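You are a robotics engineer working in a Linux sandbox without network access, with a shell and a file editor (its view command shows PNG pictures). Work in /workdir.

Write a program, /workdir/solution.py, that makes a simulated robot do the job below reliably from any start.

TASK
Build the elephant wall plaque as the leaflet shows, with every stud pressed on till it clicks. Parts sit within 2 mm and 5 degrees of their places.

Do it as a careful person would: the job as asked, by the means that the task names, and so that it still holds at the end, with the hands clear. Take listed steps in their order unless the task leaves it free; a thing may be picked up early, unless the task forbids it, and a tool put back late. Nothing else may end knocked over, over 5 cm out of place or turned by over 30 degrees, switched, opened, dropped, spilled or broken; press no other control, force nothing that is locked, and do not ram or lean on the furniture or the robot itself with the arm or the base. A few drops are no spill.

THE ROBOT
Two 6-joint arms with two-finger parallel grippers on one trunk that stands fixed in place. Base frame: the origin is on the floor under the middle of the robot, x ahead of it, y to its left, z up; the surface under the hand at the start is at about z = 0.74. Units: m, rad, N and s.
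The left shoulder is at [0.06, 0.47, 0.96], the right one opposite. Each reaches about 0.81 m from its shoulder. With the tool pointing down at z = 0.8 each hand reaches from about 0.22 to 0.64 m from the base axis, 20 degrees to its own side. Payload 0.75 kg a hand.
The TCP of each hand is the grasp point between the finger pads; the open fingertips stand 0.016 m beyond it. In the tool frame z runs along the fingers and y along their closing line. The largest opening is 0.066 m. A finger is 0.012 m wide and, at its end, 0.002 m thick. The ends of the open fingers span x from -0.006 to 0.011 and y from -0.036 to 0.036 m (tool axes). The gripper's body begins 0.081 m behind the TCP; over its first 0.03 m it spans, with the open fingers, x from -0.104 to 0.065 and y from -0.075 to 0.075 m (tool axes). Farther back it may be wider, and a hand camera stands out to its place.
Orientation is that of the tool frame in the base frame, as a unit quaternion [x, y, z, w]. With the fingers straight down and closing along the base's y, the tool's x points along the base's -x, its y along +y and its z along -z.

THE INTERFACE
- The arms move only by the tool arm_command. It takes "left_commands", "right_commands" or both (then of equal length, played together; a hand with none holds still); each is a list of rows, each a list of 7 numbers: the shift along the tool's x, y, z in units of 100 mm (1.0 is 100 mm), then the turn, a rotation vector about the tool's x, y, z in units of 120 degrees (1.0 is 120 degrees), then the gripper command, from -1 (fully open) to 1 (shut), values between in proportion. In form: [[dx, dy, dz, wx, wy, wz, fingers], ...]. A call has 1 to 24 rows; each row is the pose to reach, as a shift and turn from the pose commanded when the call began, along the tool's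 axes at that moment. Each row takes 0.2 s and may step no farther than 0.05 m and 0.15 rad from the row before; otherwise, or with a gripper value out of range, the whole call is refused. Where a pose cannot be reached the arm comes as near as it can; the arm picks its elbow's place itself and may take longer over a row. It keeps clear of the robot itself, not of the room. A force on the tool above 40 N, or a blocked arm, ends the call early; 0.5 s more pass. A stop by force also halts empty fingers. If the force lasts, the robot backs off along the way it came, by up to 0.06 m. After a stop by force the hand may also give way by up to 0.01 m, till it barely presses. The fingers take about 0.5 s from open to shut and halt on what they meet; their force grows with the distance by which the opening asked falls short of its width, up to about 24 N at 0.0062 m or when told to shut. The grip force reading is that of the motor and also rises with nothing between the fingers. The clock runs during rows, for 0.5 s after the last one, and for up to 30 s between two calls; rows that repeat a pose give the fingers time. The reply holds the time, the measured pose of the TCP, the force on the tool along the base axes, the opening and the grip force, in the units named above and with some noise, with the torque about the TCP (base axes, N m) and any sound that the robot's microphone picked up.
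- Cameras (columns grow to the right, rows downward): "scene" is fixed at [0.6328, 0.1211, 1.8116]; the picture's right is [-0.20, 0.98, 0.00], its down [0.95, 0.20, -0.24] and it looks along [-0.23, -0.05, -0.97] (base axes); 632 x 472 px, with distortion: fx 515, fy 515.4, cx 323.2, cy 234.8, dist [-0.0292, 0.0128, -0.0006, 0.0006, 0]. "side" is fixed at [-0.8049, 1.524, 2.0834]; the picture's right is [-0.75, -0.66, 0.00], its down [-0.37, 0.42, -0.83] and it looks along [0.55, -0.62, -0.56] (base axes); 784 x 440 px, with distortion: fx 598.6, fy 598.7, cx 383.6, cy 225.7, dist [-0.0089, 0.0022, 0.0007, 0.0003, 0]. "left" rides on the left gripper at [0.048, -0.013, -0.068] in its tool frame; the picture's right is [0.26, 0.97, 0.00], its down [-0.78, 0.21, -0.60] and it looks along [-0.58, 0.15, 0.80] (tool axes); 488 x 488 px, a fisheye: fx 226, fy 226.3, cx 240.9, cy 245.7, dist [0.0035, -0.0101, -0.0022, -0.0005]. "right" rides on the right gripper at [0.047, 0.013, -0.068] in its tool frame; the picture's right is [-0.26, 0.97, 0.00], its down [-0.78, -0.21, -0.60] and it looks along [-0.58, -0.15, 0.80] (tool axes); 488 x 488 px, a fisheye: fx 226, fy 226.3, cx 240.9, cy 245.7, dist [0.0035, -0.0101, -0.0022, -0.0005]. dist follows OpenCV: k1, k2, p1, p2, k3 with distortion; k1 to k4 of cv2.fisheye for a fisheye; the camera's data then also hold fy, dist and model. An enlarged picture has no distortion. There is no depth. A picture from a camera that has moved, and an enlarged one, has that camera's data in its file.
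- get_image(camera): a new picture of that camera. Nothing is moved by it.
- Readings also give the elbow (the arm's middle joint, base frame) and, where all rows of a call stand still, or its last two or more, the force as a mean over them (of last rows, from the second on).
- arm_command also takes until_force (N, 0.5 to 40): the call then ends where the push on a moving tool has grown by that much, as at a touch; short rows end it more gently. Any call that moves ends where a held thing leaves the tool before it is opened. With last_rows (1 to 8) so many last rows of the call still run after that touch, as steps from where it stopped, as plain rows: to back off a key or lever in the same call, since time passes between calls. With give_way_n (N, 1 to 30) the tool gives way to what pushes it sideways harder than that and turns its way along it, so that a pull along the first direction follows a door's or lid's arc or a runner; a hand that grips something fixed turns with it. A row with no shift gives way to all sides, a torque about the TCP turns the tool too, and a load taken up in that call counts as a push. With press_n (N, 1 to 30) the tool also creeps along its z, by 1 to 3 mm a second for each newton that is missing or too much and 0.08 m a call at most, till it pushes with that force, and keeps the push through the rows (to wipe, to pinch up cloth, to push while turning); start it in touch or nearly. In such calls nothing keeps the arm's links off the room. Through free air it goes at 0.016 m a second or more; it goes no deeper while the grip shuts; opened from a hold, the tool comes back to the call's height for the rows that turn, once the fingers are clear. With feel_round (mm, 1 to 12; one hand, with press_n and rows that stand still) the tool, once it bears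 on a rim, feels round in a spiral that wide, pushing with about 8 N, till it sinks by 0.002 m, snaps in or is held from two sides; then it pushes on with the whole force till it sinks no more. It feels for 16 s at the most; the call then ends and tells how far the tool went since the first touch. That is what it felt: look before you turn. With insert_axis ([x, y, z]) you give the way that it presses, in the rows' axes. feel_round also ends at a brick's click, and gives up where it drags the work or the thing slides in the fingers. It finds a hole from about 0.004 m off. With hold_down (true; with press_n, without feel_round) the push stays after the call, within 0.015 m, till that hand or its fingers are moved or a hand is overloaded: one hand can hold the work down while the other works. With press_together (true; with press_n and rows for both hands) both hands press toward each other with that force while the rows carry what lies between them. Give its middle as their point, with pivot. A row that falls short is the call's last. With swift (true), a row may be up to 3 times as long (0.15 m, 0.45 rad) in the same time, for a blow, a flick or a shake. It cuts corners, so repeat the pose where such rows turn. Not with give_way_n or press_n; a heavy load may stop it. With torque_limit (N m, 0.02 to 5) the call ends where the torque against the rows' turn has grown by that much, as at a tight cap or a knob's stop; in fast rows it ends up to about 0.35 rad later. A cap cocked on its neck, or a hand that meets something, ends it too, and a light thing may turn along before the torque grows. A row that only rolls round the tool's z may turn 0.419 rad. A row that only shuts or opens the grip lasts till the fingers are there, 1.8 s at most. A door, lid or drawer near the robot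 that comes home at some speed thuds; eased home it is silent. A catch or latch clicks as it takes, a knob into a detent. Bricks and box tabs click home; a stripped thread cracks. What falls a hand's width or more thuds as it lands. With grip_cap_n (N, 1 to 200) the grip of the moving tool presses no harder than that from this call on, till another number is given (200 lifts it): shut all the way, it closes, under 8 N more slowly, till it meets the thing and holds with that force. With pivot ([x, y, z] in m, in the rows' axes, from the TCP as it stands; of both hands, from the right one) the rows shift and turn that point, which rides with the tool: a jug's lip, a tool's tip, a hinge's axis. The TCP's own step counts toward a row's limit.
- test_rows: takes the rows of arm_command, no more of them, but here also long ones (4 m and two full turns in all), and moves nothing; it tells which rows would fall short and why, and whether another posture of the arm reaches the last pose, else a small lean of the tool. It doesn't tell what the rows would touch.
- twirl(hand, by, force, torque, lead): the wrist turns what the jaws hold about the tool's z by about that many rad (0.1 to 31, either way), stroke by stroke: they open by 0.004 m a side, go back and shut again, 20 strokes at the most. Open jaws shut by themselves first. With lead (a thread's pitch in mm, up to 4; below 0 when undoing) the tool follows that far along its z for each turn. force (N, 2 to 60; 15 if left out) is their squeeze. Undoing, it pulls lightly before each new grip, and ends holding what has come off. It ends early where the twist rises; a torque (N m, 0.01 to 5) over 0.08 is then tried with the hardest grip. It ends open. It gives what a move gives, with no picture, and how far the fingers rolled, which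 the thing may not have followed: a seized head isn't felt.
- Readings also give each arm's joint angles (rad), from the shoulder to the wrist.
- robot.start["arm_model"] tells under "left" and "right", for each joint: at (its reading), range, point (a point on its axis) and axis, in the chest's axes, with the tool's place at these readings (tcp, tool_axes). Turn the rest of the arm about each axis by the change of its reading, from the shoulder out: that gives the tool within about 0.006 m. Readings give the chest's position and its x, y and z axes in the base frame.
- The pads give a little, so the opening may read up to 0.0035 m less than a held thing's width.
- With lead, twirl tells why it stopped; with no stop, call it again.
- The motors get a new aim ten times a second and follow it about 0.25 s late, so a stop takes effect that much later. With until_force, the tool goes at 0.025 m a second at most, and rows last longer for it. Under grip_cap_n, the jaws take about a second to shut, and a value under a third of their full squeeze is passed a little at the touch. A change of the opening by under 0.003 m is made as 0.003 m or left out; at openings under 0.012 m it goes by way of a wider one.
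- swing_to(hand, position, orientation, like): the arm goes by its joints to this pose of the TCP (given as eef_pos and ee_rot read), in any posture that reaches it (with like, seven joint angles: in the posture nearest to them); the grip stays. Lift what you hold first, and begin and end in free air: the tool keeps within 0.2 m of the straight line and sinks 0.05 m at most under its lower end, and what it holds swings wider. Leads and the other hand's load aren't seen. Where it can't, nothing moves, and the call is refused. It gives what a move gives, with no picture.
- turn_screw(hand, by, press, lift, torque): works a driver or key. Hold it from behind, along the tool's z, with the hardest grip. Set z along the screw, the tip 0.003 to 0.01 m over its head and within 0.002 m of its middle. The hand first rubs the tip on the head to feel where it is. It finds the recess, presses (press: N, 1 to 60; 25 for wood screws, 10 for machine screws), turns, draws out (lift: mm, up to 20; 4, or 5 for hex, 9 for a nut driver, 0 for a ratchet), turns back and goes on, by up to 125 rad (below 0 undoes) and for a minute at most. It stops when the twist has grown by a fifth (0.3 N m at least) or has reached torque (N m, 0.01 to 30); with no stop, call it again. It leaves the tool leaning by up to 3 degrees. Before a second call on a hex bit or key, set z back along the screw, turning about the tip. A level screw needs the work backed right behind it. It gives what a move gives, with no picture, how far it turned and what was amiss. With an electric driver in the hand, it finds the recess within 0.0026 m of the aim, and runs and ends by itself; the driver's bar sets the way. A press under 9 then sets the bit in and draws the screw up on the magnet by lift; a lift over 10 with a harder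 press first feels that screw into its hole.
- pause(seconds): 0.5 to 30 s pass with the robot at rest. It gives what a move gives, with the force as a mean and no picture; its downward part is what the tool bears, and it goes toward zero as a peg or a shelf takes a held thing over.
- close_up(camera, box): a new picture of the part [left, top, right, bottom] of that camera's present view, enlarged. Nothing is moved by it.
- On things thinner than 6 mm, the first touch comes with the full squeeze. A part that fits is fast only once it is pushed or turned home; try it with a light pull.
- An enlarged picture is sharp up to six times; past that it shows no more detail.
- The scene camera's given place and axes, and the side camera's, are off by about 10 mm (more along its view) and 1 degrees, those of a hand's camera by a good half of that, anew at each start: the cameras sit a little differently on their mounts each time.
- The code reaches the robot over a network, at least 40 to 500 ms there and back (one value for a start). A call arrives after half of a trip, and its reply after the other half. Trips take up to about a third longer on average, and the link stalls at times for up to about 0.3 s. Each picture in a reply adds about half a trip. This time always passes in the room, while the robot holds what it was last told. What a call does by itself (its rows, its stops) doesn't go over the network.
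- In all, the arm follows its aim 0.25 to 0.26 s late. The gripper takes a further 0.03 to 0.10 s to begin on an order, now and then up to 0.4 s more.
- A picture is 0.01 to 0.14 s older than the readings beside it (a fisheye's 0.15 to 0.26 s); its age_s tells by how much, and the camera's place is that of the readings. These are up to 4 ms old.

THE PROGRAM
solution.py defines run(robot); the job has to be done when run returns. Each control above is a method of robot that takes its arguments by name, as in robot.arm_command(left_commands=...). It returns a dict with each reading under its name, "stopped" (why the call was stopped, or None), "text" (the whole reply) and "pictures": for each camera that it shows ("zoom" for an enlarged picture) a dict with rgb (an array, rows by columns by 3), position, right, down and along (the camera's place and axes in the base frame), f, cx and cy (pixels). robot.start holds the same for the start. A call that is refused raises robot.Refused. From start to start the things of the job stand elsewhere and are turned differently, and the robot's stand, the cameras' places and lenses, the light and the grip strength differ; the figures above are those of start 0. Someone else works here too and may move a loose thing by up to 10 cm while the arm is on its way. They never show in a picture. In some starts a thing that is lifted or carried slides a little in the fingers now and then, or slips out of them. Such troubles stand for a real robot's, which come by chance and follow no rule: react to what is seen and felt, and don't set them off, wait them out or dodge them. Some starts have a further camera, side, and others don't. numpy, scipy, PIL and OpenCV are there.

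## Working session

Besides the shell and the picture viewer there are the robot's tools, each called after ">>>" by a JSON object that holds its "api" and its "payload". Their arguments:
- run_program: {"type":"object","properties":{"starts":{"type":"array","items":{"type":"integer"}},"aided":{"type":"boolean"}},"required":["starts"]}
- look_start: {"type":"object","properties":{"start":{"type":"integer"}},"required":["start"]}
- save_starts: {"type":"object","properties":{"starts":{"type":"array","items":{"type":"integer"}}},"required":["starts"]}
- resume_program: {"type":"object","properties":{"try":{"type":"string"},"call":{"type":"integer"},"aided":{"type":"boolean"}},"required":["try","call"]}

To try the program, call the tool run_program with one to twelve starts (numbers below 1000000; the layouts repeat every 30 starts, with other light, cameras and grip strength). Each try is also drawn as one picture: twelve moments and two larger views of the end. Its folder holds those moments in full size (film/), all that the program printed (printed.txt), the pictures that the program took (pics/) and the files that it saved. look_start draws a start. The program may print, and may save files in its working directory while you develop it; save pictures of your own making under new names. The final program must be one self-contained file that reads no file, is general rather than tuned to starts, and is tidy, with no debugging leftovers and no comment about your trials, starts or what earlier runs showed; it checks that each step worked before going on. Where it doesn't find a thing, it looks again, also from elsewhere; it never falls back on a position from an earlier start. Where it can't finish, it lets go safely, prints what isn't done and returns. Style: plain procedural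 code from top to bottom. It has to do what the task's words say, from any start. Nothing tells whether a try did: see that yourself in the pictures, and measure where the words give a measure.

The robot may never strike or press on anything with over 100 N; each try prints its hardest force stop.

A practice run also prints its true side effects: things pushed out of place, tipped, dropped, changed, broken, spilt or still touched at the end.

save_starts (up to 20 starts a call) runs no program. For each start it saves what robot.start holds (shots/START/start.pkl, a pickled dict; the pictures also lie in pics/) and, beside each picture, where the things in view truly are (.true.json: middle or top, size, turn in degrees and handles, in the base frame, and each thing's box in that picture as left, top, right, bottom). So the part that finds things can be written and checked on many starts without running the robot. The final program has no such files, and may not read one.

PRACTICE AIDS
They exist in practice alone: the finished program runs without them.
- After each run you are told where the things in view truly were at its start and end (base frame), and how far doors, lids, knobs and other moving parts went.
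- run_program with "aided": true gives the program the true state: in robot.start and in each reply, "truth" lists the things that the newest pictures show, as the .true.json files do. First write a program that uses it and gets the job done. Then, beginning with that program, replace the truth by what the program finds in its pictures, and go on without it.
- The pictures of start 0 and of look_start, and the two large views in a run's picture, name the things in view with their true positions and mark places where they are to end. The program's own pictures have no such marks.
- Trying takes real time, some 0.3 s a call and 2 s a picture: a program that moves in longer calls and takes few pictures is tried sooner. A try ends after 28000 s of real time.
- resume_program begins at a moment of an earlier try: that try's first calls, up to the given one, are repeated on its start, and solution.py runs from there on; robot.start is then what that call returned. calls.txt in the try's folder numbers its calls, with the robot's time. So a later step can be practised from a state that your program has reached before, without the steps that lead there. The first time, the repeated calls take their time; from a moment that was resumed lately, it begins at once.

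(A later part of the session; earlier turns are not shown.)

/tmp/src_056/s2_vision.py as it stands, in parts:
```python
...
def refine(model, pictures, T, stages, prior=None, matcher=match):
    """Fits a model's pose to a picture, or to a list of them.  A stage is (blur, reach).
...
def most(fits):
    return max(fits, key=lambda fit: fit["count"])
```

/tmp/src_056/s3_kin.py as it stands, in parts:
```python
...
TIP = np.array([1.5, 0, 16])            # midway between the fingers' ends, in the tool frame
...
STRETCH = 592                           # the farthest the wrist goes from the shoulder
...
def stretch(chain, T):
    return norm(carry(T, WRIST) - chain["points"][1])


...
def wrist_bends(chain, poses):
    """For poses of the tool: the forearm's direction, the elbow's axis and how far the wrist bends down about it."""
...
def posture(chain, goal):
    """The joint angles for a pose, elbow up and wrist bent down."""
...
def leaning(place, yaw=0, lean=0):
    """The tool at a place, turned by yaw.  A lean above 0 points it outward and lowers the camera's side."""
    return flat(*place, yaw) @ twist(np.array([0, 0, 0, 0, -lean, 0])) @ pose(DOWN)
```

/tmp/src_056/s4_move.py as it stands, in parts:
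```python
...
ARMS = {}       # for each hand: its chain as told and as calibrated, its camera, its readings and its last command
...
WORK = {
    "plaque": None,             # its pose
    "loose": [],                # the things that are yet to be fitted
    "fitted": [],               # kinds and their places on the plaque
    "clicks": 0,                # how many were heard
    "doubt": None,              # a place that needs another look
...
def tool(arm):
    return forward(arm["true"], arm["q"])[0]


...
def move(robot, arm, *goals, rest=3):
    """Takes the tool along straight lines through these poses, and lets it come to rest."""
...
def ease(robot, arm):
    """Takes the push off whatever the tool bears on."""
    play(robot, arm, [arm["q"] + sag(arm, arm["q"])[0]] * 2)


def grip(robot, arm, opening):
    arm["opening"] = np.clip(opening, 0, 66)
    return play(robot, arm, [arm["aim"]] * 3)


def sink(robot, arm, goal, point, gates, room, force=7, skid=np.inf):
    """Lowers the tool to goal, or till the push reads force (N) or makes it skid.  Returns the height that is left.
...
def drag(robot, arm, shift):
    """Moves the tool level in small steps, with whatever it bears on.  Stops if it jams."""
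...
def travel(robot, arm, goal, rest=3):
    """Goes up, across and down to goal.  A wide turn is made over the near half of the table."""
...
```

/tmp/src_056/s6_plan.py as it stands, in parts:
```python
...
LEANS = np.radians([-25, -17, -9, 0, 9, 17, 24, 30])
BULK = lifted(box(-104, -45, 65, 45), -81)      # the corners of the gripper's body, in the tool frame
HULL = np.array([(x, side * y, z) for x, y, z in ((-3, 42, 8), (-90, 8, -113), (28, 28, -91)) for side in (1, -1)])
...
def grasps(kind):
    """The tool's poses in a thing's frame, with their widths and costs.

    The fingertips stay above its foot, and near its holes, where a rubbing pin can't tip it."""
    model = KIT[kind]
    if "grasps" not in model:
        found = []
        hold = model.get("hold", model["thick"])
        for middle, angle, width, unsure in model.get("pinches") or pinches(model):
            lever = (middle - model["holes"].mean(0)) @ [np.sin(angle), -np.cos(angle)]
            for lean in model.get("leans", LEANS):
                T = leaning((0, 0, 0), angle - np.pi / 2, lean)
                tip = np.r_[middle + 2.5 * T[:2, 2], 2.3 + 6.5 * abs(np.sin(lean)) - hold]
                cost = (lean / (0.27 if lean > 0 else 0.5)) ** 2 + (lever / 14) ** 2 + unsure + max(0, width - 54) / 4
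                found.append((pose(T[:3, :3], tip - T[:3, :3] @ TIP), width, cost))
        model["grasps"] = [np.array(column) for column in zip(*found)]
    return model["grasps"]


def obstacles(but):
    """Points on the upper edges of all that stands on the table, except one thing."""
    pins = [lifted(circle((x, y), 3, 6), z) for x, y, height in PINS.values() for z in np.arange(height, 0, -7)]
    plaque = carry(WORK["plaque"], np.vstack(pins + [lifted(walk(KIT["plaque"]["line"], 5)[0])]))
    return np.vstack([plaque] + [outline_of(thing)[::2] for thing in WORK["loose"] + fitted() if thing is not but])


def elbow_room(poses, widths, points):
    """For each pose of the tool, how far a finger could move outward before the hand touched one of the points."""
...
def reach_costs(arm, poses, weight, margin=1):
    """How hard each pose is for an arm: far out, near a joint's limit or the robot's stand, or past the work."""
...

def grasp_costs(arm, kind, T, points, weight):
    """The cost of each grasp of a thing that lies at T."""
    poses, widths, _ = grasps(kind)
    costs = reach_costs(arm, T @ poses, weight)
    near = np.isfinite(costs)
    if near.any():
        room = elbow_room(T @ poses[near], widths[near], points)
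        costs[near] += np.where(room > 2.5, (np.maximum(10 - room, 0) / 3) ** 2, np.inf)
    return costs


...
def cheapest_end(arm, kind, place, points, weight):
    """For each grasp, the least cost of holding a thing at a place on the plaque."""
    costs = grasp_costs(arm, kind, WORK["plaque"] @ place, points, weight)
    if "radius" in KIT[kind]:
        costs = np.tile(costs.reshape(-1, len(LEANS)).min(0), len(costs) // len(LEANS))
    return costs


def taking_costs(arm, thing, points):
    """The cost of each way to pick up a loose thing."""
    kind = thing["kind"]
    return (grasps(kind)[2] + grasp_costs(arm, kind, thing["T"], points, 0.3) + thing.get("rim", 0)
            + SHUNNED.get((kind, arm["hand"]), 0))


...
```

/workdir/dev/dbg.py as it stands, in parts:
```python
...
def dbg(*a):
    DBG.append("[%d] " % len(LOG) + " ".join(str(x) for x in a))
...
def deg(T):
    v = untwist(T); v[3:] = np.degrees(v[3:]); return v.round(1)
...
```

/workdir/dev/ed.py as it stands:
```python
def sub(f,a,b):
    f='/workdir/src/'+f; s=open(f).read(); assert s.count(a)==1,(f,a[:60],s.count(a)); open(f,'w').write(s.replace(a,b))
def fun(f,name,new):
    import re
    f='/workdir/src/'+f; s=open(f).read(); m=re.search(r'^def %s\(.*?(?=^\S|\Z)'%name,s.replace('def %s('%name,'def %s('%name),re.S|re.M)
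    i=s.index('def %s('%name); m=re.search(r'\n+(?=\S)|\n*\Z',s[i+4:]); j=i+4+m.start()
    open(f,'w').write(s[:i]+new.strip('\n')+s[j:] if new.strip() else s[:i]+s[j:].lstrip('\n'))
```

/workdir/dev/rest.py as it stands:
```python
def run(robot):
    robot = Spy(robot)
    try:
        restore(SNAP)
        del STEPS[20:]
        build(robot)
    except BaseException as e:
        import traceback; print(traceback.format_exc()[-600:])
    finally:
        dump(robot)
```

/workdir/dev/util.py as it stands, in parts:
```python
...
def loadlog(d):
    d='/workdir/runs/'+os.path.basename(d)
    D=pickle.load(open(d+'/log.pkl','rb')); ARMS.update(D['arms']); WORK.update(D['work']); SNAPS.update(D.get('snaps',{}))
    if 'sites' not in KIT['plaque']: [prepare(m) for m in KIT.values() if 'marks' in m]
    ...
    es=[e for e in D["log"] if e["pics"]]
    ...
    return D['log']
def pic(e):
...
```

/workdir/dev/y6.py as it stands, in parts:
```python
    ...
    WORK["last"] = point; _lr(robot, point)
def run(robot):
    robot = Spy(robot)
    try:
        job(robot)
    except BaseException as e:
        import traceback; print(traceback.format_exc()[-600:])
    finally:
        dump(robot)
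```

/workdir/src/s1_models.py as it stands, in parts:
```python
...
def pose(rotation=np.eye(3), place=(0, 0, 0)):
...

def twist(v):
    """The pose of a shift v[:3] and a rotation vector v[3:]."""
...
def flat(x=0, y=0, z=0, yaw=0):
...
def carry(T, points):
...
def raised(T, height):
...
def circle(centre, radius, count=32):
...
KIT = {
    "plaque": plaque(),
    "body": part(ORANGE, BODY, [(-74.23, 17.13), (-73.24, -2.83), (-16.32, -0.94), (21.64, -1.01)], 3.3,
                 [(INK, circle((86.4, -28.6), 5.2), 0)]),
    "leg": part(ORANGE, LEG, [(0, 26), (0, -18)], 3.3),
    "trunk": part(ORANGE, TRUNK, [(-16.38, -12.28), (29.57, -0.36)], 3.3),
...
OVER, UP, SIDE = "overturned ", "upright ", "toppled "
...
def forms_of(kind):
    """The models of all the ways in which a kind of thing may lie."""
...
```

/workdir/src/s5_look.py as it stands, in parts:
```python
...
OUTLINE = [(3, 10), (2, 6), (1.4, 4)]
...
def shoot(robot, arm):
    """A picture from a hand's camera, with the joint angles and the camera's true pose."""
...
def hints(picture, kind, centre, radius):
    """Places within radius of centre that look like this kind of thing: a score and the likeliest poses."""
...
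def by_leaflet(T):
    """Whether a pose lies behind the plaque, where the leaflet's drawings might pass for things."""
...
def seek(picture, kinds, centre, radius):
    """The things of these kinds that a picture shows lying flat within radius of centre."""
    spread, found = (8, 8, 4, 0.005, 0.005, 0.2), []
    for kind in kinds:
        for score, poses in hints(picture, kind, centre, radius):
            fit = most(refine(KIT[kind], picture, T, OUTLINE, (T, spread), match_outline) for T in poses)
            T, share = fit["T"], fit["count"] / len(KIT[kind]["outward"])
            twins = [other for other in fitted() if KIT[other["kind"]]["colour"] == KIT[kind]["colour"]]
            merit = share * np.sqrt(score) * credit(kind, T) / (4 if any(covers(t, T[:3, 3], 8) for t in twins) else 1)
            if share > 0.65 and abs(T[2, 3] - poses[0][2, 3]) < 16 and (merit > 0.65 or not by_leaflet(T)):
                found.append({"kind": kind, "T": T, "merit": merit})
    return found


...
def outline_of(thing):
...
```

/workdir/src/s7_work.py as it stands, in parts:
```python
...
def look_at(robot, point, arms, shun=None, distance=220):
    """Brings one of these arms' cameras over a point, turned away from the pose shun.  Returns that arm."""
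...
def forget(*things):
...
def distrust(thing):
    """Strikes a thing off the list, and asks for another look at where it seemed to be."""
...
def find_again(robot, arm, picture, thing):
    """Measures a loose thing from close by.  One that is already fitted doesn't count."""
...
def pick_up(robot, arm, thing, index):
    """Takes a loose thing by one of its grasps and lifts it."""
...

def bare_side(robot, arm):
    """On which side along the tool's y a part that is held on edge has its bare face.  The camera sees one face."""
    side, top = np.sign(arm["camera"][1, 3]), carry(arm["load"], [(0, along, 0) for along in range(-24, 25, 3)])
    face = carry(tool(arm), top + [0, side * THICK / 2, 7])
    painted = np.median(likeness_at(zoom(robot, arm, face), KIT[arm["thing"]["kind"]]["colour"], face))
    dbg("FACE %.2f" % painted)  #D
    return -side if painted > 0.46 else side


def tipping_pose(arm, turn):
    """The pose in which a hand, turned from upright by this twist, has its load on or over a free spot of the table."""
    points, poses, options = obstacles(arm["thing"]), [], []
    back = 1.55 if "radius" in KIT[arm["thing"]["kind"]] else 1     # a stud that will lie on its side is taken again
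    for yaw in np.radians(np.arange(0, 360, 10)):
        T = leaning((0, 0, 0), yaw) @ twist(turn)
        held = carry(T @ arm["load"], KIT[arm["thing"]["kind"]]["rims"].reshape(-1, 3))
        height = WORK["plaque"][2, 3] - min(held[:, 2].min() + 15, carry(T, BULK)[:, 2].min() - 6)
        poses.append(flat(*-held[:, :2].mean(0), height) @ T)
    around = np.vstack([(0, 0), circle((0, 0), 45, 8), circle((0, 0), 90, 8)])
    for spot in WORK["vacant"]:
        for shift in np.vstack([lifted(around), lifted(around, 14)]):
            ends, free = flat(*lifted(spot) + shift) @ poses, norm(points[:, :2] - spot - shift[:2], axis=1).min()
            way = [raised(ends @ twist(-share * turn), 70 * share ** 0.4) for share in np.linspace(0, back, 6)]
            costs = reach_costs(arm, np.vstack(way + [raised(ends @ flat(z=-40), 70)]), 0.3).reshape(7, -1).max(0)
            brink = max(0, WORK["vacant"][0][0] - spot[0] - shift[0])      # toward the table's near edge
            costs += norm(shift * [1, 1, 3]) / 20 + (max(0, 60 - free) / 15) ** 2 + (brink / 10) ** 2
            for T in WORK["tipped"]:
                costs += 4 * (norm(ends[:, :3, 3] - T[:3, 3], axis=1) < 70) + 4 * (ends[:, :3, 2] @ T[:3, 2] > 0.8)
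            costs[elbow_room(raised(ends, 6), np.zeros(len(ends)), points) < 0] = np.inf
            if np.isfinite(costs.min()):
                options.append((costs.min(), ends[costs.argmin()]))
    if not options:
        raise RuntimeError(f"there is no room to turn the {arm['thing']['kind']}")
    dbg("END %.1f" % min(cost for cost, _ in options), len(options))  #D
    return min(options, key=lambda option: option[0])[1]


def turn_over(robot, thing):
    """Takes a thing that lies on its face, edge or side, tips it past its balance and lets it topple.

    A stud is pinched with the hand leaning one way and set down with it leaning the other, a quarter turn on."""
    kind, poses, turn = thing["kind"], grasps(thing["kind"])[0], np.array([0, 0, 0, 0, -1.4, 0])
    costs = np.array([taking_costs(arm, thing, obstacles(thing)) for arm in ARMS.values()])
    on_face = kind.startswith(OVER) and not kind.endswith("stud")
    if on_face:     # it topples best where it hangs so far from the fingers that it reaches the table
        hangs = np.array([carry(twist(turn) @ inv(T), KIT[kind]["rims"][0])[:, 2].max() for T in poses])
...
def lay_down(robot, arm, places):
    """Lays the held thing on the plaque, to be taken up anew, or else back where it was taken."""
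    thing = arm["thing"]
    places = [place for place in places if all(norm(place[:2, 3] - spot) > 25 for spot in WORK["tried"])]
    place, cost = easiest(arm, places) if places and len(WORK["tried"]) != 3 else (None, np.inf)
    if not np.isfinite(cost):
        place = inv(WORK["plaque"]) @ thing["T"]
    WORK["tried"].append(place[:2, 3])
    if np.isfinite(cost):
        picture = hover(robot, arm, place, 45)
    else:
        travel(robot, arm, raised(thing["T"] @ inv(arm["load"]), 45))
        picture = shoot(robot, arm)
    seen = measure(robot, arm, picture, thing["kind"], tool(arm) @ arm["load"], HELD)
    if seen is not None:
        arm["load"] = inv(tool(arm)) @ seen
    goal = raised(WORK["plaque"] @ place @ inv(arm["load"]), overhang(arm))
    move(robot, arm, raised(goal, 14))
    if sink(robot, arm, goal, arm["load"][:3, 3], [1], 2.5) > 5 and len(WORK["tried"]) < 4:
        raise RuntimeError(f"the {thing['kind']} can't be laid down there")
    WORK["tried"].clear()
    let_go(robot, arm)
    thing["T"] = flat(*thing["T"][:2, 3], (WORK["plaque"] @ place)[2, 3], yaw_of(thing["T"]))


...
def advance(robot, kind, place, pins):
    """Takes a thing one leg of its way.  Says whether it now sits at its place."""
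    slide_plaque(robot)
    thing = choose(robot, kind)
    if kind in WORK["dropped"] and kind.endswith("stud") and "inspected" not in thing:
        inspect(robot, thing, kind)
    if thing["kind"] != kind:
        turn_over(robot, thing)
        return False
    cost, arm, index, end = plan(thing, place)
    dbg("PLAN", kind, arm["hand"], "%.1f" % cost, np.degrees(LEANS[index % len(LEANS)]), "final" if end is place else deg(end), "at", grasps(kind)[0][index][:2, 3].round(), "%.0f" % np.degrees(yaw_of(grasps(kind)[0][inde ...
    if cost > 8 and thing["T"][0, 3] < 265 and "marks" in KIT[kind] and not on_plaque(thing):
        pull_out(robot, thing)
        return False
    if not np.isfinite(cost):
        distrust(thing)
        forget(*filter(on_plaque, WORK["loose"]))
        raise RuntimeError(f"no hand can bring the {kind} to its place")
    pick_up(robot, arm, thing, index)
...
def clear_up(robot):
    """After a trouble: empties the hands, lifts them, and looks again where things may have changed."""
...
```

View /tmp/a.png

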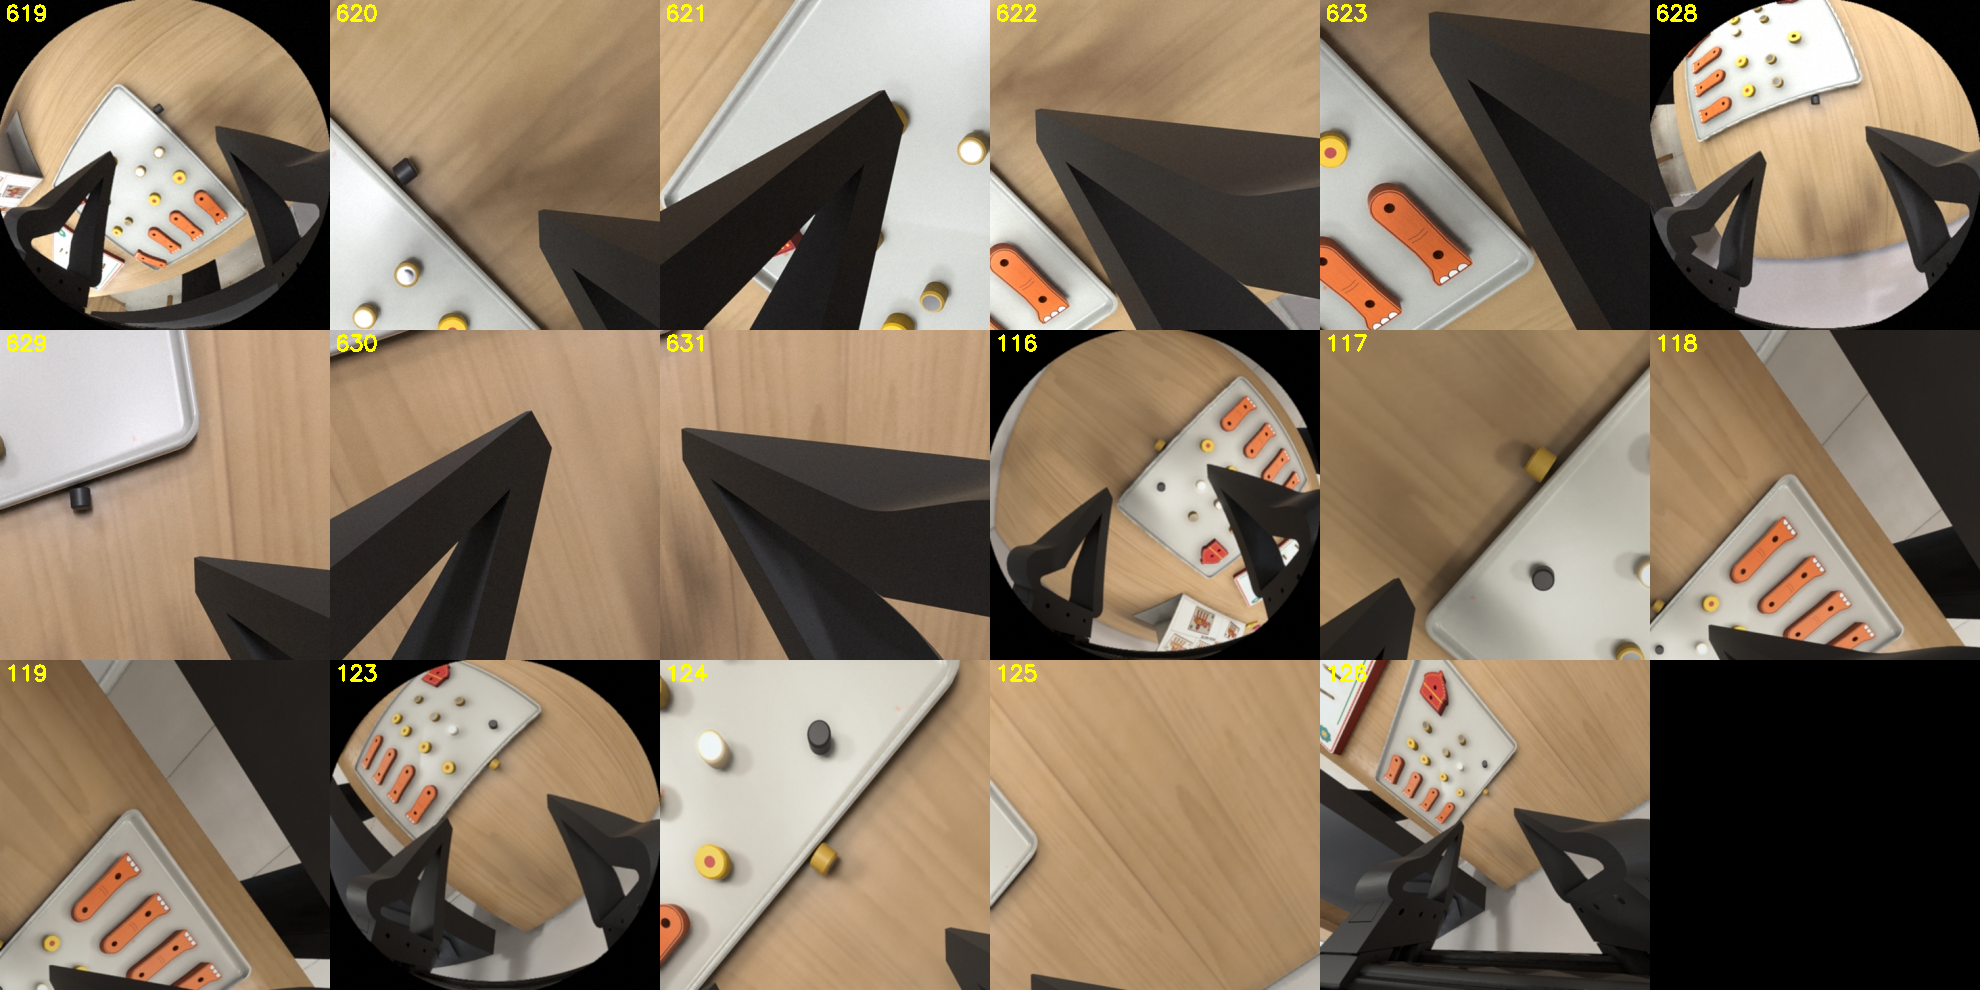

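```bash
cd /workdir/dev && cat > x_.py <<'E'
from util import *
spread=(8, 8, 4, 0.005, 0.005, 0.2)
for run,calls,kind,c in (('058_start5',(620,629),'black stud',(598,-350,750)),('058_start12',(117,124),'mirror stud',(456,-402,750))):
    L=loadlog(run)
    for k in calls:
        WORK['fitted']=[]; WORK['missed']=[]
        p=pic(L[k-1]); WORK['plaque']=L[k-1]['plaque']
        for form in forms_of(kind):
          for score,poses in hints(p,form,np.array(c,float),40):
            fit=most(refine(KIT[form], p, T, OUTLINE, (T, spread), match_outline) for T in poses)
            print(k,form,'%.2f share %.2f'%(score,fit['count']/len(KIT[form]['outward'])),deg(fit['T']),poses[0][2,3].round())
E
python x_.py
```

```text
620 black stud 0.65 share 0.35 [ 600.8 -340.9  743.    -0.    -0.    -0. ] 743.0
620 black stud 0.40 share 0.15 [ 562.3 -342.7  742.8   -0.     0.     0. ] 743.0
620 black stud 0.25 share 0.12 [ 636.2 -339.4  742.8    0.    -0.    -0. ] 743.0
620 overturned black stud 0.65 share 0.38 [ 600.7 -341.   742.9   -0.    -0.    -0. ] 743.0
620 overturned black stud 0.40 share 0.15 [ 562.4 -342.8  742.8   -0.     0.     0. ] 743.0
620 overturned black stud 0.25 share 0.15 [ 636.3 -339.4  742.8   -0.    -0.    -0. ] 743.0
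620 toppled black stud 0.65 share 0.61 [ 600.9 -340.9  746.3    0.     0.     1.2] 745.0
620 toppled black stud 0.39 share 0.24 [ 561.3 -342.1  745.1    0.    -0.    92.4] 745.0
620 toppled black stud 0.25 share 0.24 [ 634.4 -338.6  745.     0.    -0.    92.4] 745.0
629 black stud 0.65 share 0.40 [ 601.8 -340.7  742.4    0.     0.    -0. ] 743.0
629 black stud 0.38 share 0.19 [ 563.5 -342.   742.7   -0.     0.    -0. ] 743.0
629 black stud 0.33 share 0.15 [ 635.7 -338.9  742.8   -0.    -0.     0. ] 743.0
629 overturned black stud 0.65 share 0.38 [ 601.8 -340.8  742.4    0.     0.    -0. ] 743.0
629 overturned black stud 0.38 share 0.17 [ 562.2 -342.4  742.7   -0.    -0.     0. ] 743.0
629 overturned black stud 0.33 share 0.15 [ 635.4 -339.1  742.7   -0.    -0.     0. ] 743.0
629 toppled black stud 0.67 share 0.48 [ 601.5 -340.   744.3    0.    -0.    89.4] 745.0
629 toppled black stud 0.38 share 0.24 [ 561.8 -343.7  745.     0.    -0.    91.9] 745.0
629 toppled black stud 0.33 share 0.23 [ 634.8 -340.7  745.    -0.    -0.     2.7] 745.0
117 mirror stud 0.39 share 0.32 [ 457.7 -393.2  764.6   -0.     0.    -0. ] 766.0
117 mirror stud 0.27 share 0.14 [ 471.2 -392.8  765.6   -0.     0.     0. ] 766.0
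117 mirror stud 0.17 share 0.06 [ 494.3 -391.6  765.6   -0.     0.     0. ] 766.0
117 overturned mirror stud 0.80 share 0.60 [ 457.7 -393.1  764.5   -0.     0.    -0. ] 766.0
117 overturned mirror stud 0.25 share 0.12 [ 494.3 -391.6  765.6   -0.     0.     0. ] 766.0
117 overturned mirror stud 0.14 share 0.00 [ 430.6 -431.8  765.6    0.     0.     0. ] 766.0
117 overturned mirror stud 0.13 share 0.12 [ 419.5 -396.   765.6    0.    -0.     0. ] 766.0
117 toppled mirror stud 0.84 share 0.70 [ 457.8 -393.4  768.2    0.    -0.   100.7] 771.0
117 toppled mirror stud 0.26 share 0.28 [ 493.8 -389.3  771.1   -0.     0.    93.4] 771.0
117 toppled mirror stud 0.17 share 0.00 [ 432.7 -432.1  770.9    0.     0.   135. ] 771.0
117 toppled mirror stud 0.14 share 0.28 [ 425.2 -393.3  771.    -0.     0.    93.4] 771.0
124 mirror stud 0.42 share 0.30 [ 458.3 -394.5  764.5   -0.    -0.    -0. ] 766.0
124 mirror stud 0.26 share 0.16 [ 445.4 -397.5  765.6   -0.    -0.    -0. ] 766.0
124 overturned mirror stud 0.74 share 0.56 [ 458.6 -396.4  765.3   -0.    -0.    -0. ] 766.0
124 overturned mirror stud 0.14 share 0.12 [ 426.  -398.8  765.6   -0.     0.     0. ] 766.0
124 overturned mirror stud 0.14 share 0.15 [ 495.1 -394.7  765.6   -0.    -0.    -0. ] 766.0
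124 toppled mirror stud 0.78 share 0.80 [ 458.7 -395.4  770.4   -0.     0.    98.5] 771.0
124 toppled mirror stud 0.16 share 0.26 [ 430.  -396.8  770.9    0.    -0.    92.4] 771.0
124 toppled mirror stud 0.15 share 0.24 [ 482.2 -393.7  770.9    0.    -0.    92.3] 771.0
```

```bash
cd /workdir && cat > dev/e_.py <<'E'
from ed import *
sub('s5_look.py','''            if share > 0.65 and abs(T[2, 3] - poses[0][2, 3]) < 16 and (merit > 0.65 or not by_leaflet(T)):
''','''            enough = 0.45 if kind.startswith(SIDE) else 0.65
            if share > enough and abs(T[2, 3] - poses[0][2, 3]) < 16 and (merit > 0.65 or not by_leaflet(T)):
''')
sub('s7_work.py','''    around = np.vstack([(0, 0), circle((0, 0), 45, 8), circle((0, 0), 90, 8)])
''','''    step = 12 if arm["thing"]["kind"].endswith("stud") else 45
    around = np.vstack([(0, 0), circle((0, 0), step, 8), circle((0, 0), 2 * step, 8)])
''')
sub('s7_work.py','''def bare_side(robot, arm):''','''def pull_in(robot, thing):
    """Drags a thing that lies out of reach nearer: the hand leans far outward and bears on its near end."""
    arm = min(ARMS.values(), key=lambda arm: norm(thing["T"][:3, 3] - arm["true"]["points"][1]))
    look_at(robot, thing["T"][:3, 3], [arm])
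    grip(robot, arm, 66)
    find_again(robot, arm, shoot(robot, arm), thing)
    out, corner = (thing["T"][:3, 3] - arm["true"]["points"][1]) * [1, 1, 0], TIP + [6.5, 0, 0]
    spot = min(outline_of(thing), key=lambda point: point @ out) + 6.5 * out / norm(out)
    goals = [leaning(spot, np.arctan2(out[1], out[0]), lean) @ flat(*-corner) for lean in np.linspace(0.5, 0.9, 9)]
    goal = next((goal for goal in goals if stretch(arm["true"], goal) < STRETCH - 8), goals[-1])
    dbg("PULL IN", thing["kind"], norm(out), stretch(arm["true"], goal), goal[:3, 2])  #D
    if stretch(arm["true"], goal) > STRETCH + 5 or elbow_room(goal[None], np.zeros(1), obstacles(thing))[0] < 0:
        distrust(thing)
        raise RuntimeError(f"the {thing['kind']} is out of reach")
    arm["opening"], WORK["doubt"] = 0, spot - 30 * out / norm(out)
    travel(robot, arm, raised(goal, 16))
    sink(robot, arm, raised(goal, -5), corner, [7], 1.5, 5)
    drag(robot, arm, -50 * out[:2] / norm(out))
    ease(robot, arm)
    move(robot, arm, raised(tool(arm), 45))
    clear_up(robot)


def bare_side(robot, arm):''')
sub('s7_work.py','''    if not np.isfinite(cost):
        distrust(thing)
        forget(*filter''','''    if not np.isfinite(cost) and all(norm(thing["T"][:3, 3] - arm["true"]["points"][1]) > 670 for arm in ARMS.values()):
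        pull_in(robot, thing)
        return False
    if not np.isfinite(cost):
        distrust(thing)
        forget(*filter''')
E
(cd dev && python e_.py) && grep -n -e '\[6[6-9][0-9]\]' runs/056_start136/dbg.txt | cut -c1-200; sed 's/del STEPS\[20:\]/del STEPS[10:]/' dev/rest.py > dev/y7.py; sh dev/mkr.sh y7.py 056_start136 663
```

```text
249:[662] plaque 565 0.79 [ 0.1 -0.2  0.2 -0.  -0.   0. ] sd [0.09 0.12 0.11]
250:[663] measure head outline 64 0.69 [ 0.1 -0.1  0.8 -0.8 -0.1  0.8] lines 374 0.88 [-0.  -0.   0.3  0.1 -0.2  1.1]
251:[663] CHECK head [0.26 0.35 0.32] [0.33 0.33 0.38]
252:[663] PLAN ear left 2.4 -25.0 final at [-2. 10.] -73
253:[667] measure ear outline 71 1.00 [ 3.5 -1.1 -2.9  0.  -0.  -2.7] lines 295 0.95 [ 3.3 -1.2 -4.2 -0.  -0.1 -2.7]
254:[667] TROUBLE a tray's rim is in the way beside the ear
255:[670] PLAN ear left 3.2 -25.0 final at [-6.  1.] -8
256:[676] measure ear outline 0 0.00 [ 0.  0.  0.  0. -0.  0.] lines 0 0.00 [ 0. -0.  0. -0. -0. -0.]
257:[676] TROUBLE the ear isn't where it was
258:[685] look round [694.91 357.28 746.53] ear0.82 yel0.85 yel0.81 yel0.74 mir0.68 mir0.67 yel0.62 mir0.61 mir0.53 bla0.50 mir0.45
259:[685] PLAN ear left inf -25.0 final at [ 1. -4.] 94
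260:[685] TROUBLE no hand can bring the ear to its place
261:[692] look round [770.97 325.57 746.53] yel0.85 yel0.81 yel0.74 mir0.68 mir0.67 ear0.43 yel0.62 mir0.61 mir0.53 bla0.50 mir0.45
262:[692] PLAN ear left inf -25.0 final at [ 1. -4.] 94
263:[692] TROUBLE no hand can bring the ear to its place
```

>>> {"api": "resume_program", "payload": {"try": "056_start136", "call": 663}}

```text
start 136: the program ran to its end; ended at 3637 s after 916 calls; force stops 0; side effects: none; picture: runs/059_start136/film.png
truly, at the start (base frame, m): elephant plaque middle [0.501, 0.037, 0.765], turned -6.0 degrees; elephant body middle [0.359, 0.352, 0.75], turned -92.0 degrees; elephant trunk middle [0.461, 0.411, 0.75], turned -92.0 degrees; red howdah middle [0.595, -0.169, 0.75], turned -43.0 degrees; elephant head middle [0.457, 0.287, 0.75], turned -92.0 degrees; saddle cloth middle [0.569, 0.374, 0.75], turned 71.0 degrees; elephant ear middle [0.704, 0.35, 0.745], turned 30.0 degrees; elephant leg middle [0.379, -0.164, 0.75], turned 58.0 degrees; elephant leg middle [0.41, -0.228, 0.75], turned -89.0 degrees; elephant leg middle [0.411, -0.284, 0.75], turned -89.0 degrees; elephant leg middle [0.412, -0.34, 0.75], turned -89.0 degrees; mirror stud middle [0.592, -0.27, 0.75], turned 112.0 degrees; mirror stud middle [0.525, -0.199, 0.75], turned 161.0 degrees; mirror stud middle [0.44, -0.153, 0.75], turned -105.0 degrees; mirror stud middle [0.535, -0.303, 0.75], turned -89.0 degrees; mirror stud middle [0.536, -0.345, 0.75], turned -89.0 degrees
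truly, at the end (base frame, m): elephant plaque middle [0.465, 0.03, 0.765], turned -6.0 degrees; elephant body middle [0.504, 0.032, 0.758], turned -6.0 degrees; elephant trunk middle [0.37, 0.066, 0.758], turned -5.0 degrees; red howdah middle [0.51, 0.09, 0.758], turned -6.0 degrees; elephant head middle [0.413, 0.052, 0.768], turned -5.0 degrees; saddle cloth middle [0.506, 0.039, 0.768], turned -6.0 degrees; elephant ear middle [0.734, 0.315, 0.745], turned 142.0 degrees; elephant leg middle [0.431, -0.013, 0.758], turned -15.0 degrees; elephant leg middle [0.555, -0.024, 0.758], turned 4.0 degrees; elephant leg middle [0.472, -0.018, 0.758], turned -8.0 degrees; elephant leg middle [0.516, -0.022, 0.758], turned -4.0 degrees; mirror stud middle [0.591, -0.27, 0.75], turned 112.0 degrees; mirror stud middle [0.524, -0.2, 0.75], turned 161.0 degrees; mirror stud middle [0.439, -0.153, 0.75], turned -105.0 degrees; mirror stud middle [0.535, -0.303, 0.75], turned -89.0 degrees; mirror stud middle [0.535, -0.345, 0.75], turned -89.0 degrees
Trying again: a tray's rim is in the way beside the ear.
Trying again: the ear isn't where it was.
Trying again: the ear isn't where it was.
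Trying again: the ear isn't where it was.
Trying again: the ear isn't where it was.
Trying again: the ear isn't where it was.
Trying again: no ear is to be seen.
Trying again: no hand can take the overturned ear.
Trying again: no hand can take the overturned ear.
Trying again: the ear isn't where it was.
Trying again: the ear isn't where it was.
Trying again: no hand can take the overturned ear.
Trying again: the ear isn't where it was.
```

```bash
cd /workdir; sed 's/look round \(\[[^]]*\]\)/look \1/; s/ \(yel\|mir\|bla\)[0-9.]*//g' runs/059_start136/dbg.txt | grep -v survey | cut -c1-260 | head -70
```

```text
[0] PLAN ear left 2.4 -25.0 final at [-2. 10.] -73
[4] measure ear outline 71 1.00 [ 3.5 -1.1 -2.9  0.   0.  -2.7] lines 295 0.95 [ 3.4 -1.2 -4.1 -0.1 -0.1 -2.7]
[4] TROUBLE a tray's rim is in the way beside the ear
[7] PLAN ear left 3.2 -25.0 final at [-6.  1.] -8
[13] measure ear outline 0 0.00 [ 0.  0.  0.  0. -0.  0.] lines 0 0.00 [-0.9 -0.1  0.   0.   0.   0.4]
[13] TROUBLE the ear isn't where it was
[22] look [694.94 357.33 746.53] ear0.81
[22] PLAN ear left inf -25.0 final at [ 1. -4.] 94
[28] measure ear outline 71 1.00 [ 1.   0.4 -2.3 -0.1  0.3  0.6] lines 287 0.92 [ 1.   0.3 -2.3 -0.   0.1  1.2]
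[28] PULL IN ear 744.3490500241402 577.5754333102158 [ 0.7  -0.16 -0.7 ]
[40] sink s572 20.7/2.3/5 12.8/1.2/5 11.3/0.9/4 5.2/0.3/5 5.0/1.9/5 5.0/3.0/4 5.0/4.2/3 5.0/5.1/5 4.9/5.6/7 4.8/5.2/6 4.7/4.0/8
[49] drag [-49.  11.  -0.]8 [-45.  11.  -0.]9 [-41.  10.  -0.]8 [-31.   8.   9.]6 [-28.   6.   9.]1 [-21.   4.   9.]0 [-15.   1.   9.]-1 [-11.  -1.   9.]-2 [-6. -5.  9.]-4 [-1. -7.  9.]-6
[50] TIME 455 cpu 4 mem 216
[60] look [724.56 343.82 746.53]
[82] PLAN ear left 3.1 -25.0 final at [-2. 10.] -73
[86] measure ear outline 8 0.12 [ 1.3  7.4 -0.4  0.  -0.   3.4] lines 8 0.03 [-0.1  2.9 -0.8 -0.  -0.  -5.9]
[86] TROUBLE the ear isn't where it was
[96] look [501.77 110.83 746.53]
[100] TIME 494 cpu 12 mem 256
[150] TIME 537 cpu 26 mem 257
[159] PLAN ear left 3.3 -25.0 final at [ 2. 12.] -108
[164] measure ear outline 11 0.18 [ 0.1  7.5 -0.7  0.  -0.   4. ] lines 12 0.04 [-2.  -0.3  0.5 -0.   0.  -8.3]
[164] TROUBLE the ear isn't where it was
[175] look [501.28 110.44 746.53]
[200] TIME 577 cpu 36 mem 258
[238] PLAN ear left 3.8 9.0 final at [0. 2.] 117
[242] measure ear outline 7 0.12 [ 6.1 -9.   0.4 -0.  -0.  -1.5] lines 11 0.04 [ 0.8 -1.4  0.3 -0.   0.   2.8]
[242] TROUBLE the ear isn't where it was
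[250] TIME 620 cpu 47 mem 259
[253] look [501.25 110.81 746.53]
[300] TIME 660 cpu 59 mem 260
[316] PLAN ear left 5.1 -25.0 final at [-2. 10.] -73
[321] measure ear outline 10 0.14 [ 1.5  6.4 -0.8  0.  -0.  -0. ] lines 7 0.02 [ 1.5  6.6 -0.3  0.  -0.   0.5]
[321] TROUBLE the ear isn't where it was
[331] look [501.43 110.96 746.53]
[350] TIME 703 cpu 70 mem 261
[394] TROUBLE no ear is to be seen
[400] TIME 745 cpu 82 mem 261
[401] DROPPED? overturned ear score 0.28 share 0.29 count 38 painted 0.79 [558.6 208.7 746.7 -10.3  -1.   65.5]
[402] DROPPED? overturned ear score 0.28 share 0.25 count 34 painted 0.83 [297.2 184.2 750.4   0.9  -0.2 151.1]
[403] DROPPED? overturned ear score 0.27 share 0.29 count 39 painted 0.79 [574.  206.9 747.7 -10.3  -1.4  59. ]
[406] DROPPED? overturned ear score 0.29 share 0.38 count 46 painted 0.87 [346.6 221.8 749.1  -1.9   3.7 -38.2]
[413] DROPPED? overturned ear score 0.25 share 0.33 count 44 painted 0.79 [590.9 -97.1 747.9 -23.5  -0.4 156.4]
[416] DROPPED? overturned ear score 0.30 share 0.27 count 32 painted 0.85 [ 290.1 -198.1  746.7   -4.4   -7.7 -163.8]
[417] DROPPED? overturned ear score 0.27 share 0.30 count 38 painted 0.94 [ 415.  -403.9  749.9   -4.4    2.5  -23.1]
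[420] DROPPED? overturned ear score 0.27 share 0.23 count 28 painted 0.82 [ 291.4 -338.7  747.9  -16.3   -3.3 -139.7]
[425] DROPPED? overturned ear score 0.27 share 0.28 count 37 painted 0.64 [691.8 145.2 748.5  -6.  -16.8  69.7]
[426] DROPPED? overturned ear score 0.26 share 0.27 count 37 painted 0.85 [696.4 157.5 747.  -28.   -9.3 166.5]
[429] DROPPED? overturned ear score 0.84 share 0.97 count 122 painted 0.74 [724.  322.1 743.2   0.   -0.7 -39.4]
[430] DROPPED? overturned ear score 0.29 share 0.32 count 38 painted 0.86 [715.8 274.5 749.6   9.8 -13.   72.5]
[431] DROPPED? overturned ear score 0.29 share 0.45 count 58 painted 0.82 [ 723.5  306.3  748.9    1.9   -2.1 -125.1]
[432] DROPPED? overturned ear score 0.27 share 0.28 count 38 painted 0.76 [ 511.9  216.8  750.6  -10.    -2.7 -115.4]
[432] TURN overturned ear left inf [724.  322.1 743.2   0.   -0.7 -39.4] [-0.05 -0.57 -0.82] 0.573576436351046
[432] TROUBLE no hand can take the overturned ear
[439] DROPPED? overturned ear score 0.37 share 0.58 count 60 painted 0.88 [714.8 318.9 751.5   1.6  -4.5 -20.4]
[440] DROPPED? overturned ear score 0.26 share 0.30 count 31 painted 0.88 [714.4 281.  749.   -4.5  -2.   74.8]
[441] DROPPED? overturned ear score 0.25 share 0.41 count 41 painted 0.90 [690.7 166.8 745.7   9.5  -3.4 -13.4]
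[442] DROPPED? overturned ear score 0.25 share 0.31 count 33 painted 0.89 [ 687.7  174.6  746.2    5.     2.7 -167.6]
[446] DROPPED? overturned ear score 0.38 share 0.58 count 60 painted 0.88 [714.7 318.7 751.8   1.9  -4.3 -20. ]
[446] look [724.04 322.1  746.53] ove0.18 ear0.03
[450] TIME 895 cpu 191 mem 332
[451] DROPPED? overturned ear score 0.29 share 0.26 count 36 painted 0.81 [ 294.9  184.3  749.5   -7.8    3.3 -176.7]
[452] DROPPED? overturned ear score 0.29 share 0.29 count 39 painted 0.78 [580.2 204.2 748.7  -7.3   5.3  97.9]
[455] DROPPED? overturned ear score 0.26 share 0.41 count 45 painted 0.87 [345.9 220.6 746.6   4.6  -8.4 -28.7]
[462] DROPPED? overturned ear score 0.26 share 0.26 count 34 painted 0.90 [338.7 -89.2 747.2   4.6   7.4  23. ]
[465] DROPPED? overturned ear score 0.29 share 0.34 count 37 painted 0.87 [ 289.3 -201.9  744.7  -11.     0.1  -12.5]
[466] DROPPED? overturned ear score 0.26 share 0.24 count 30 painted 0.93 [ 415.1 -405.   748.1    2.9   -3.6    0.6]
[469] DROPPED? overturned ear score 0.28 share 0.23 count 28 painted 0.82 [ 289.9 -333.9  746.2   -8.8   -3.8 -139.8]
[474] DROPPED? overturned ear score 0.27 share 0.28 count 35 painted 0.83 [692.4 157.1 746.3  -5.5   1.6 177.5]
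[475] DROPPED? overturned ear score 0.27 share 0.25 count 31 painted 0.81 [685.4 151.9 743.8  -0.6 -24.2  86.3]
```

```bash
cd /workdir && cat > dev/e_.py <<'E'
from ed import *
fun('s7_work.py','pull_in','')
sub('s6_plan.py','''BULK = lifted''','''FAR_LEANS = np.radians([33, 41, 48])
LAST_RESORT = 1000                              # the added cost of these, which only serve to fetch a far thing
BULK = lifted''')
sub('s6_plan.py','''            for lean in model.get("leans", LEANS):
''','''            for lean in np.r_[model.get("leans", LEANS), FAR_LEANS]:
''')
sub('s6_plan.py','''                found.append((pose(T[:3, :3], tip - T[:3, :3] @ TIP), width, cost))
''','''                found.append((pose(T[:3, :3], tip - T[:3, :3] @ TIP), width, cost + LAST_RESORT * (lean in FAR_LEANS)))
''')
sub('s6_plan.py','''def grasp_costs(arm, kind, T, points, weight):''','''def grasp_costs(arm, kind, T, points, weight, margin=1):''')
sub('s6_plan.py','''reach_costs(arm, T @ poses, weight)''','''reach_costs(arm, T @ poses, weight, margin)''')
sub('s6_plan.py','''        costs = np.tile(costs.reshape(-1, len(LEANS)).min(0), len(costs) // len(LEANS))
''','''        costs = costs.reshape(-1, len(LEANS) + len(FAR_LEANS))
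        costs = np.tile(costs.min(0), len(costs))
''')
sub('s6_plan.py','''def taking_costs(arm, thing, points):''','''def taking_costs(arm, thing, points, margin=1):''')
sub('s6_plan.py','''points, 0.3) + thing.get("rim", 0)''','''points, 0.3, margin) + thing.get("rim", 0)''')
sub('s7_work.py','''np.degrees(LEANS[index % len(LEANS)]),''','''np.degrees(-np.arcsin(grasps(kind)[0][index][2, 0])).round(),''')
fun('s7_work.py','turn_over','''
def set_down(robot, arm, turn, opening):
    """Sets the held thing on a free spot with the hand turned from upright by this twist, and looks how it lies."""
    end = tipping_pose(arm, turn)
    dbg("END", end[:3, 3], end[:3, 2], posture(arm["true"], end))  #D
    above = raised(end @ twist(-turn), 70)
    WORK["tipped"].append(end)
    travel(robot, arm, above, rest=0)
    move(robot, arm, raised(end, 45), raised(end, 20))
    sink(robot, arm, end, TIP, [], 3)
    ease(robot, arm)
    grip(robot, arm, opening)
    forget(arm["thing"])
    WORK["doubt"], WORK["tipped"], arm["load"], arm["thing"] = end[:3, 3], [], None, None
    move(robot, arm, raised(end @ flat(z=-40), 20), raised(end @ flat(z=-40), 70), above)
    clear_up(robot)


def take_cheapest(robot, thing, costs, limit):
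    """Picks a thing up with the hand and the grasp that cost least.  Returns that arm and the grasp's lean."""
    which, index = np.unravel_index(costs.argmin(), costs.shape)
    arm, grasp = list(ARMS.values())[which], grasps(thing["kind"])[0][index]
    dbg("TAKE", thing["kind"], arm["hand"], "%.1f" % costs.min(), deg(thing["T"]), grasp[:3, 2], np.degrees(-np.arcsin(grasp[2, 0])).round(), "%.0f" % stretch(arm["true"], thing["T"] @ grasp))  #D
    if costs.min() > limit:
        distrust(thing)
        raise RuntimeError(f"no hand can take the {thing['kind']}")
    pick_up(robot, arm, thing, index)
    return arm, -np.arcsin(grasp[2, 0])


def out_of_reach(thing):
    return all(norm(thing["T"][:3, 3] - arm["true"]["points"][1]) > 620
               and taking_costs(arm, thing, obstacles(thing)).min() > LAST_RESORT for arm in ARMS.values())


def fetch(robot, thing):
    """Takes a thing that lies far out, with the hand leaning outward, and sets it down nearer."""
    costs = np.array([taking_costs(arm, thing, obstacles(thing), 0) for arm in ARMS.values()])
    arm, lean = take_cheapest(robot, thing, costs, 2 * LAST_RESORT)
    set_down(robot, arm, np.array([0, 0, 0, 0, -min(lean, 0.6), 0]), arm["width"] + 14)


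def turn_over(robot, thing):
    """Takes a thing that lies on its face, edge or side, tips it past its balance and lets it topple.

    A stud is pinched with the hand leaning one way and set down with it leaning the other, a quarter turn on."""
    kind, poses, turn = thing["kind"], grasps(thing["kind"])[0], np.array([0, 0, 0, 0, -1.4, 0])
    costs = np.array([taking_costs(arm, thing, obstacles(thing)) for arm in ARMS.values()])
    on_face = kind.startswith(OVER) and not kind.endswith("stud")
    if on_face:     # it topples best where it hangs so far from the fingers that it reaches the table
        hangs = np.array([carry(twist(turn) @ inv(T), KIT[kind]["rims"][0])[:, 2].max() for T in poses])
        costs += np.maximum(carry(twist(turn), BULK)[:, 2].max() + 15 - hangs, 0) / 4
    elif kind.startswith(SIDE):
        costs += 20 * (poses[:, 0, 2] > 0)      # these would stand it on its top
    arm, lean = take_cheapest(robot, thing, costs, LAST_RESORT)
    if kind.startswith(UP):
        turn = np.array([0, 0, 0, 0.85 * bare_side(robot, arm), 0, 0])
    elif not on_face:
        turn[4] = -0.73 if lean < 0 else 0.65
    set_down(robot, arm, turn, 66 if on_face else arm["width"] + 16)
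''')
sub('s7_work.py','''    if not np.isfinite(cost) and all(norm(thing["T"][:3, 3] - arm["true"]["points"][1]) > 670 for arm in ARMS.values()):
        pull_in(robot, thing)
        return False
    if not np.isfinite(cost):
''','''    if cost > LAST_RESORT:
''')
sub('s7_work.py','''    if thing["kind"] != kind:
        turn_over''','''    if out_of_reach(thing):
        fetch(robot, thing)
        return False
    if thing["kind"] != kind:
        turn_over''')
E
(cd dev && python e_.py) && sed -i 's/^def run(robot):/LIMIT = 420\ndef run(robot):/' dev/y7.py && cat > dev/x_.py <<'E'
from util import *
L=loadlog('059_start136'); WORK['loose']=[]
for kind in ('ear','howdah','cloth','leg','mirror stud',OVER+'ear',SIDE+'black stud'):
  arm=ARMS['left']; S=arm['true']['points'][1]; row=[]
  for d in (640,660,680,700,720,735,745,755,765):
    a=b=0
    for yaw in np.radians(np.arange(0,360,30)):
        th={'kind':kind,'T':flat(S[0]+d*np.cos(-.2),S[1]+d*np.sin(-.2),743,yaw)}
        a+=not out_of_reach(th); b+=taking_costs(arm,th,obstacles(th),0).min()<2000
    row.append('%d:%d/%d'%(d,a,b))
  print(kind,row)
E
cd dev && time python x_.py; cd ..; sh dev/mkr.sh y7.py 056_start136 663
```

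```text
ear ['640:12/12', '660:12/12', '680:11/12', '700:1/12', '720:0/9', '735:0/5', '745:0/0', '755:0/0', '765:0/0']
howdah ['640:12/12', '660:12/12', '680:12/12', '700:5/12', '720:0/12', '735:0/6', '745:0/3', '755:0/1', '765:0/0']
cloth ['640:12/12', '660:12/12', '680:9/12', '700:7/10', '720:0/8', '735:0/8', '745:0/5', '755:0/1', '765:0/0']
leg ['640:9/10', '660:8/9', '680:8/8', '700:5/8', '720:2/5', '735:0/5', '745:0/5', '755:0/4', '765:0/1']
mirror stud ['640:12/12', '660:12/12', '680:12/12', '700:0/12', '720:0/12', '735:0/12', '745:0/0', '755:0/0', '765:0/0']
overturned ear ['640:11/12', '660:12/12', '680:11/12', '700:7/12', '720:0/10', '735:0/4', '745:0/0', '755:0/0', '765:0/0']
toppled black stud ['640:8/8', '660:8/8', '680:4/6', '700:4/4', '720:0/4', '735:0/0', '745:0/0', '755:0/0', '765:0/0']
real	0m7.745s
user	0m7.901s
sys	0m0.256s
```

```bash
cd /workdir && sed -i 's/^FAR_LEANS = np.radians(\[33, 41, 48\])/FAR_LEANS = np.radians([34, 42, 47, 51])/' src/s6_plan.py && cat >> dev/x_.py <<'E'
th={'kind':'ear','T':[e for e in L[:28] if e['pics']][-1]['pics']['zoom']['fit'][1]['T']}
c=taking_costs(arm,th,obstacles(th),0); print(deg(th['T']),c.min(), len(c))
P=th['T']@grasps('ear')[0]; s=np.array([stretch(arm['true'],p) for p in P]); k=np.argsort(s)[:6]; print(s[k], wrist_bends(arm['true'],P[k])[2], np.degrees(-np.arcsin(P[k,2,0])), [carry(p,BULK)[:,2].min()-WORK['plaque'][2,3] for p in P[k]])
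E
cd dev && time python x_.py
```

```text
ear ['640:12/12', '660:12/12', '680:11/12', '700:1/12', '720:0/10', '735:0/4', '745:0/0', '755:0/0', '765:0/0']
howdah ['640:12/12', '660:12/12', '680:12/12', '700:5/12', '720:0/12', '735:0/7', '745:0/2', '755:0/1', '765:0/0']
cloth ['640:12/12', '660:12/12', '680:9/12', '700:7/10', '720:0/8', '735:0/8', '745:0/5', '755:0/1', '765:0/0']
leg ['640:9/10', '660:8/9', '680:8/8', '700:5/8', '720:2/5', '735:0/5', '745:0/5', '755:0/4', '765:0/1']
mirror stud ['640:12/12', '660:12/12', '680:12/12', '700:0/12', '720:0/12', '735:0/12', '745:0/0', '755:0/0', '765:0/0']
overturned ear ['640:11/12', '660:12/12', '680:11/12', '700:7/12', '720:0/10', '735:0/3', '745:0/0', '755:0/0', '765:0/0']
toppled black stud ['640:8/8', '660:8/8', '680:4/6', '700:4/4', '720:0/4', '735:0/0', '745:0/0', '755:0/0', '765:0/0']
[771.7 326.4 743.5  -0.    0.1  36.9] inf 264
[589.26 597.34 603.64 608.89 609.84 610.59] [0.34 0.5  0.51 0.63 0.54 0.59] [50.98 46.98 50.99 41.98 51.   46.99] [np.float64(6.046647282103322), np.float64(13.766211504040484), np.float64(6.01459219701303), np.float64(23.243412515359182), np.float64(6.003992792821464), np.float64(13.734415083419435)]
real	0m6.998s
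user	0m7.347s
sys	0m0.227s
```

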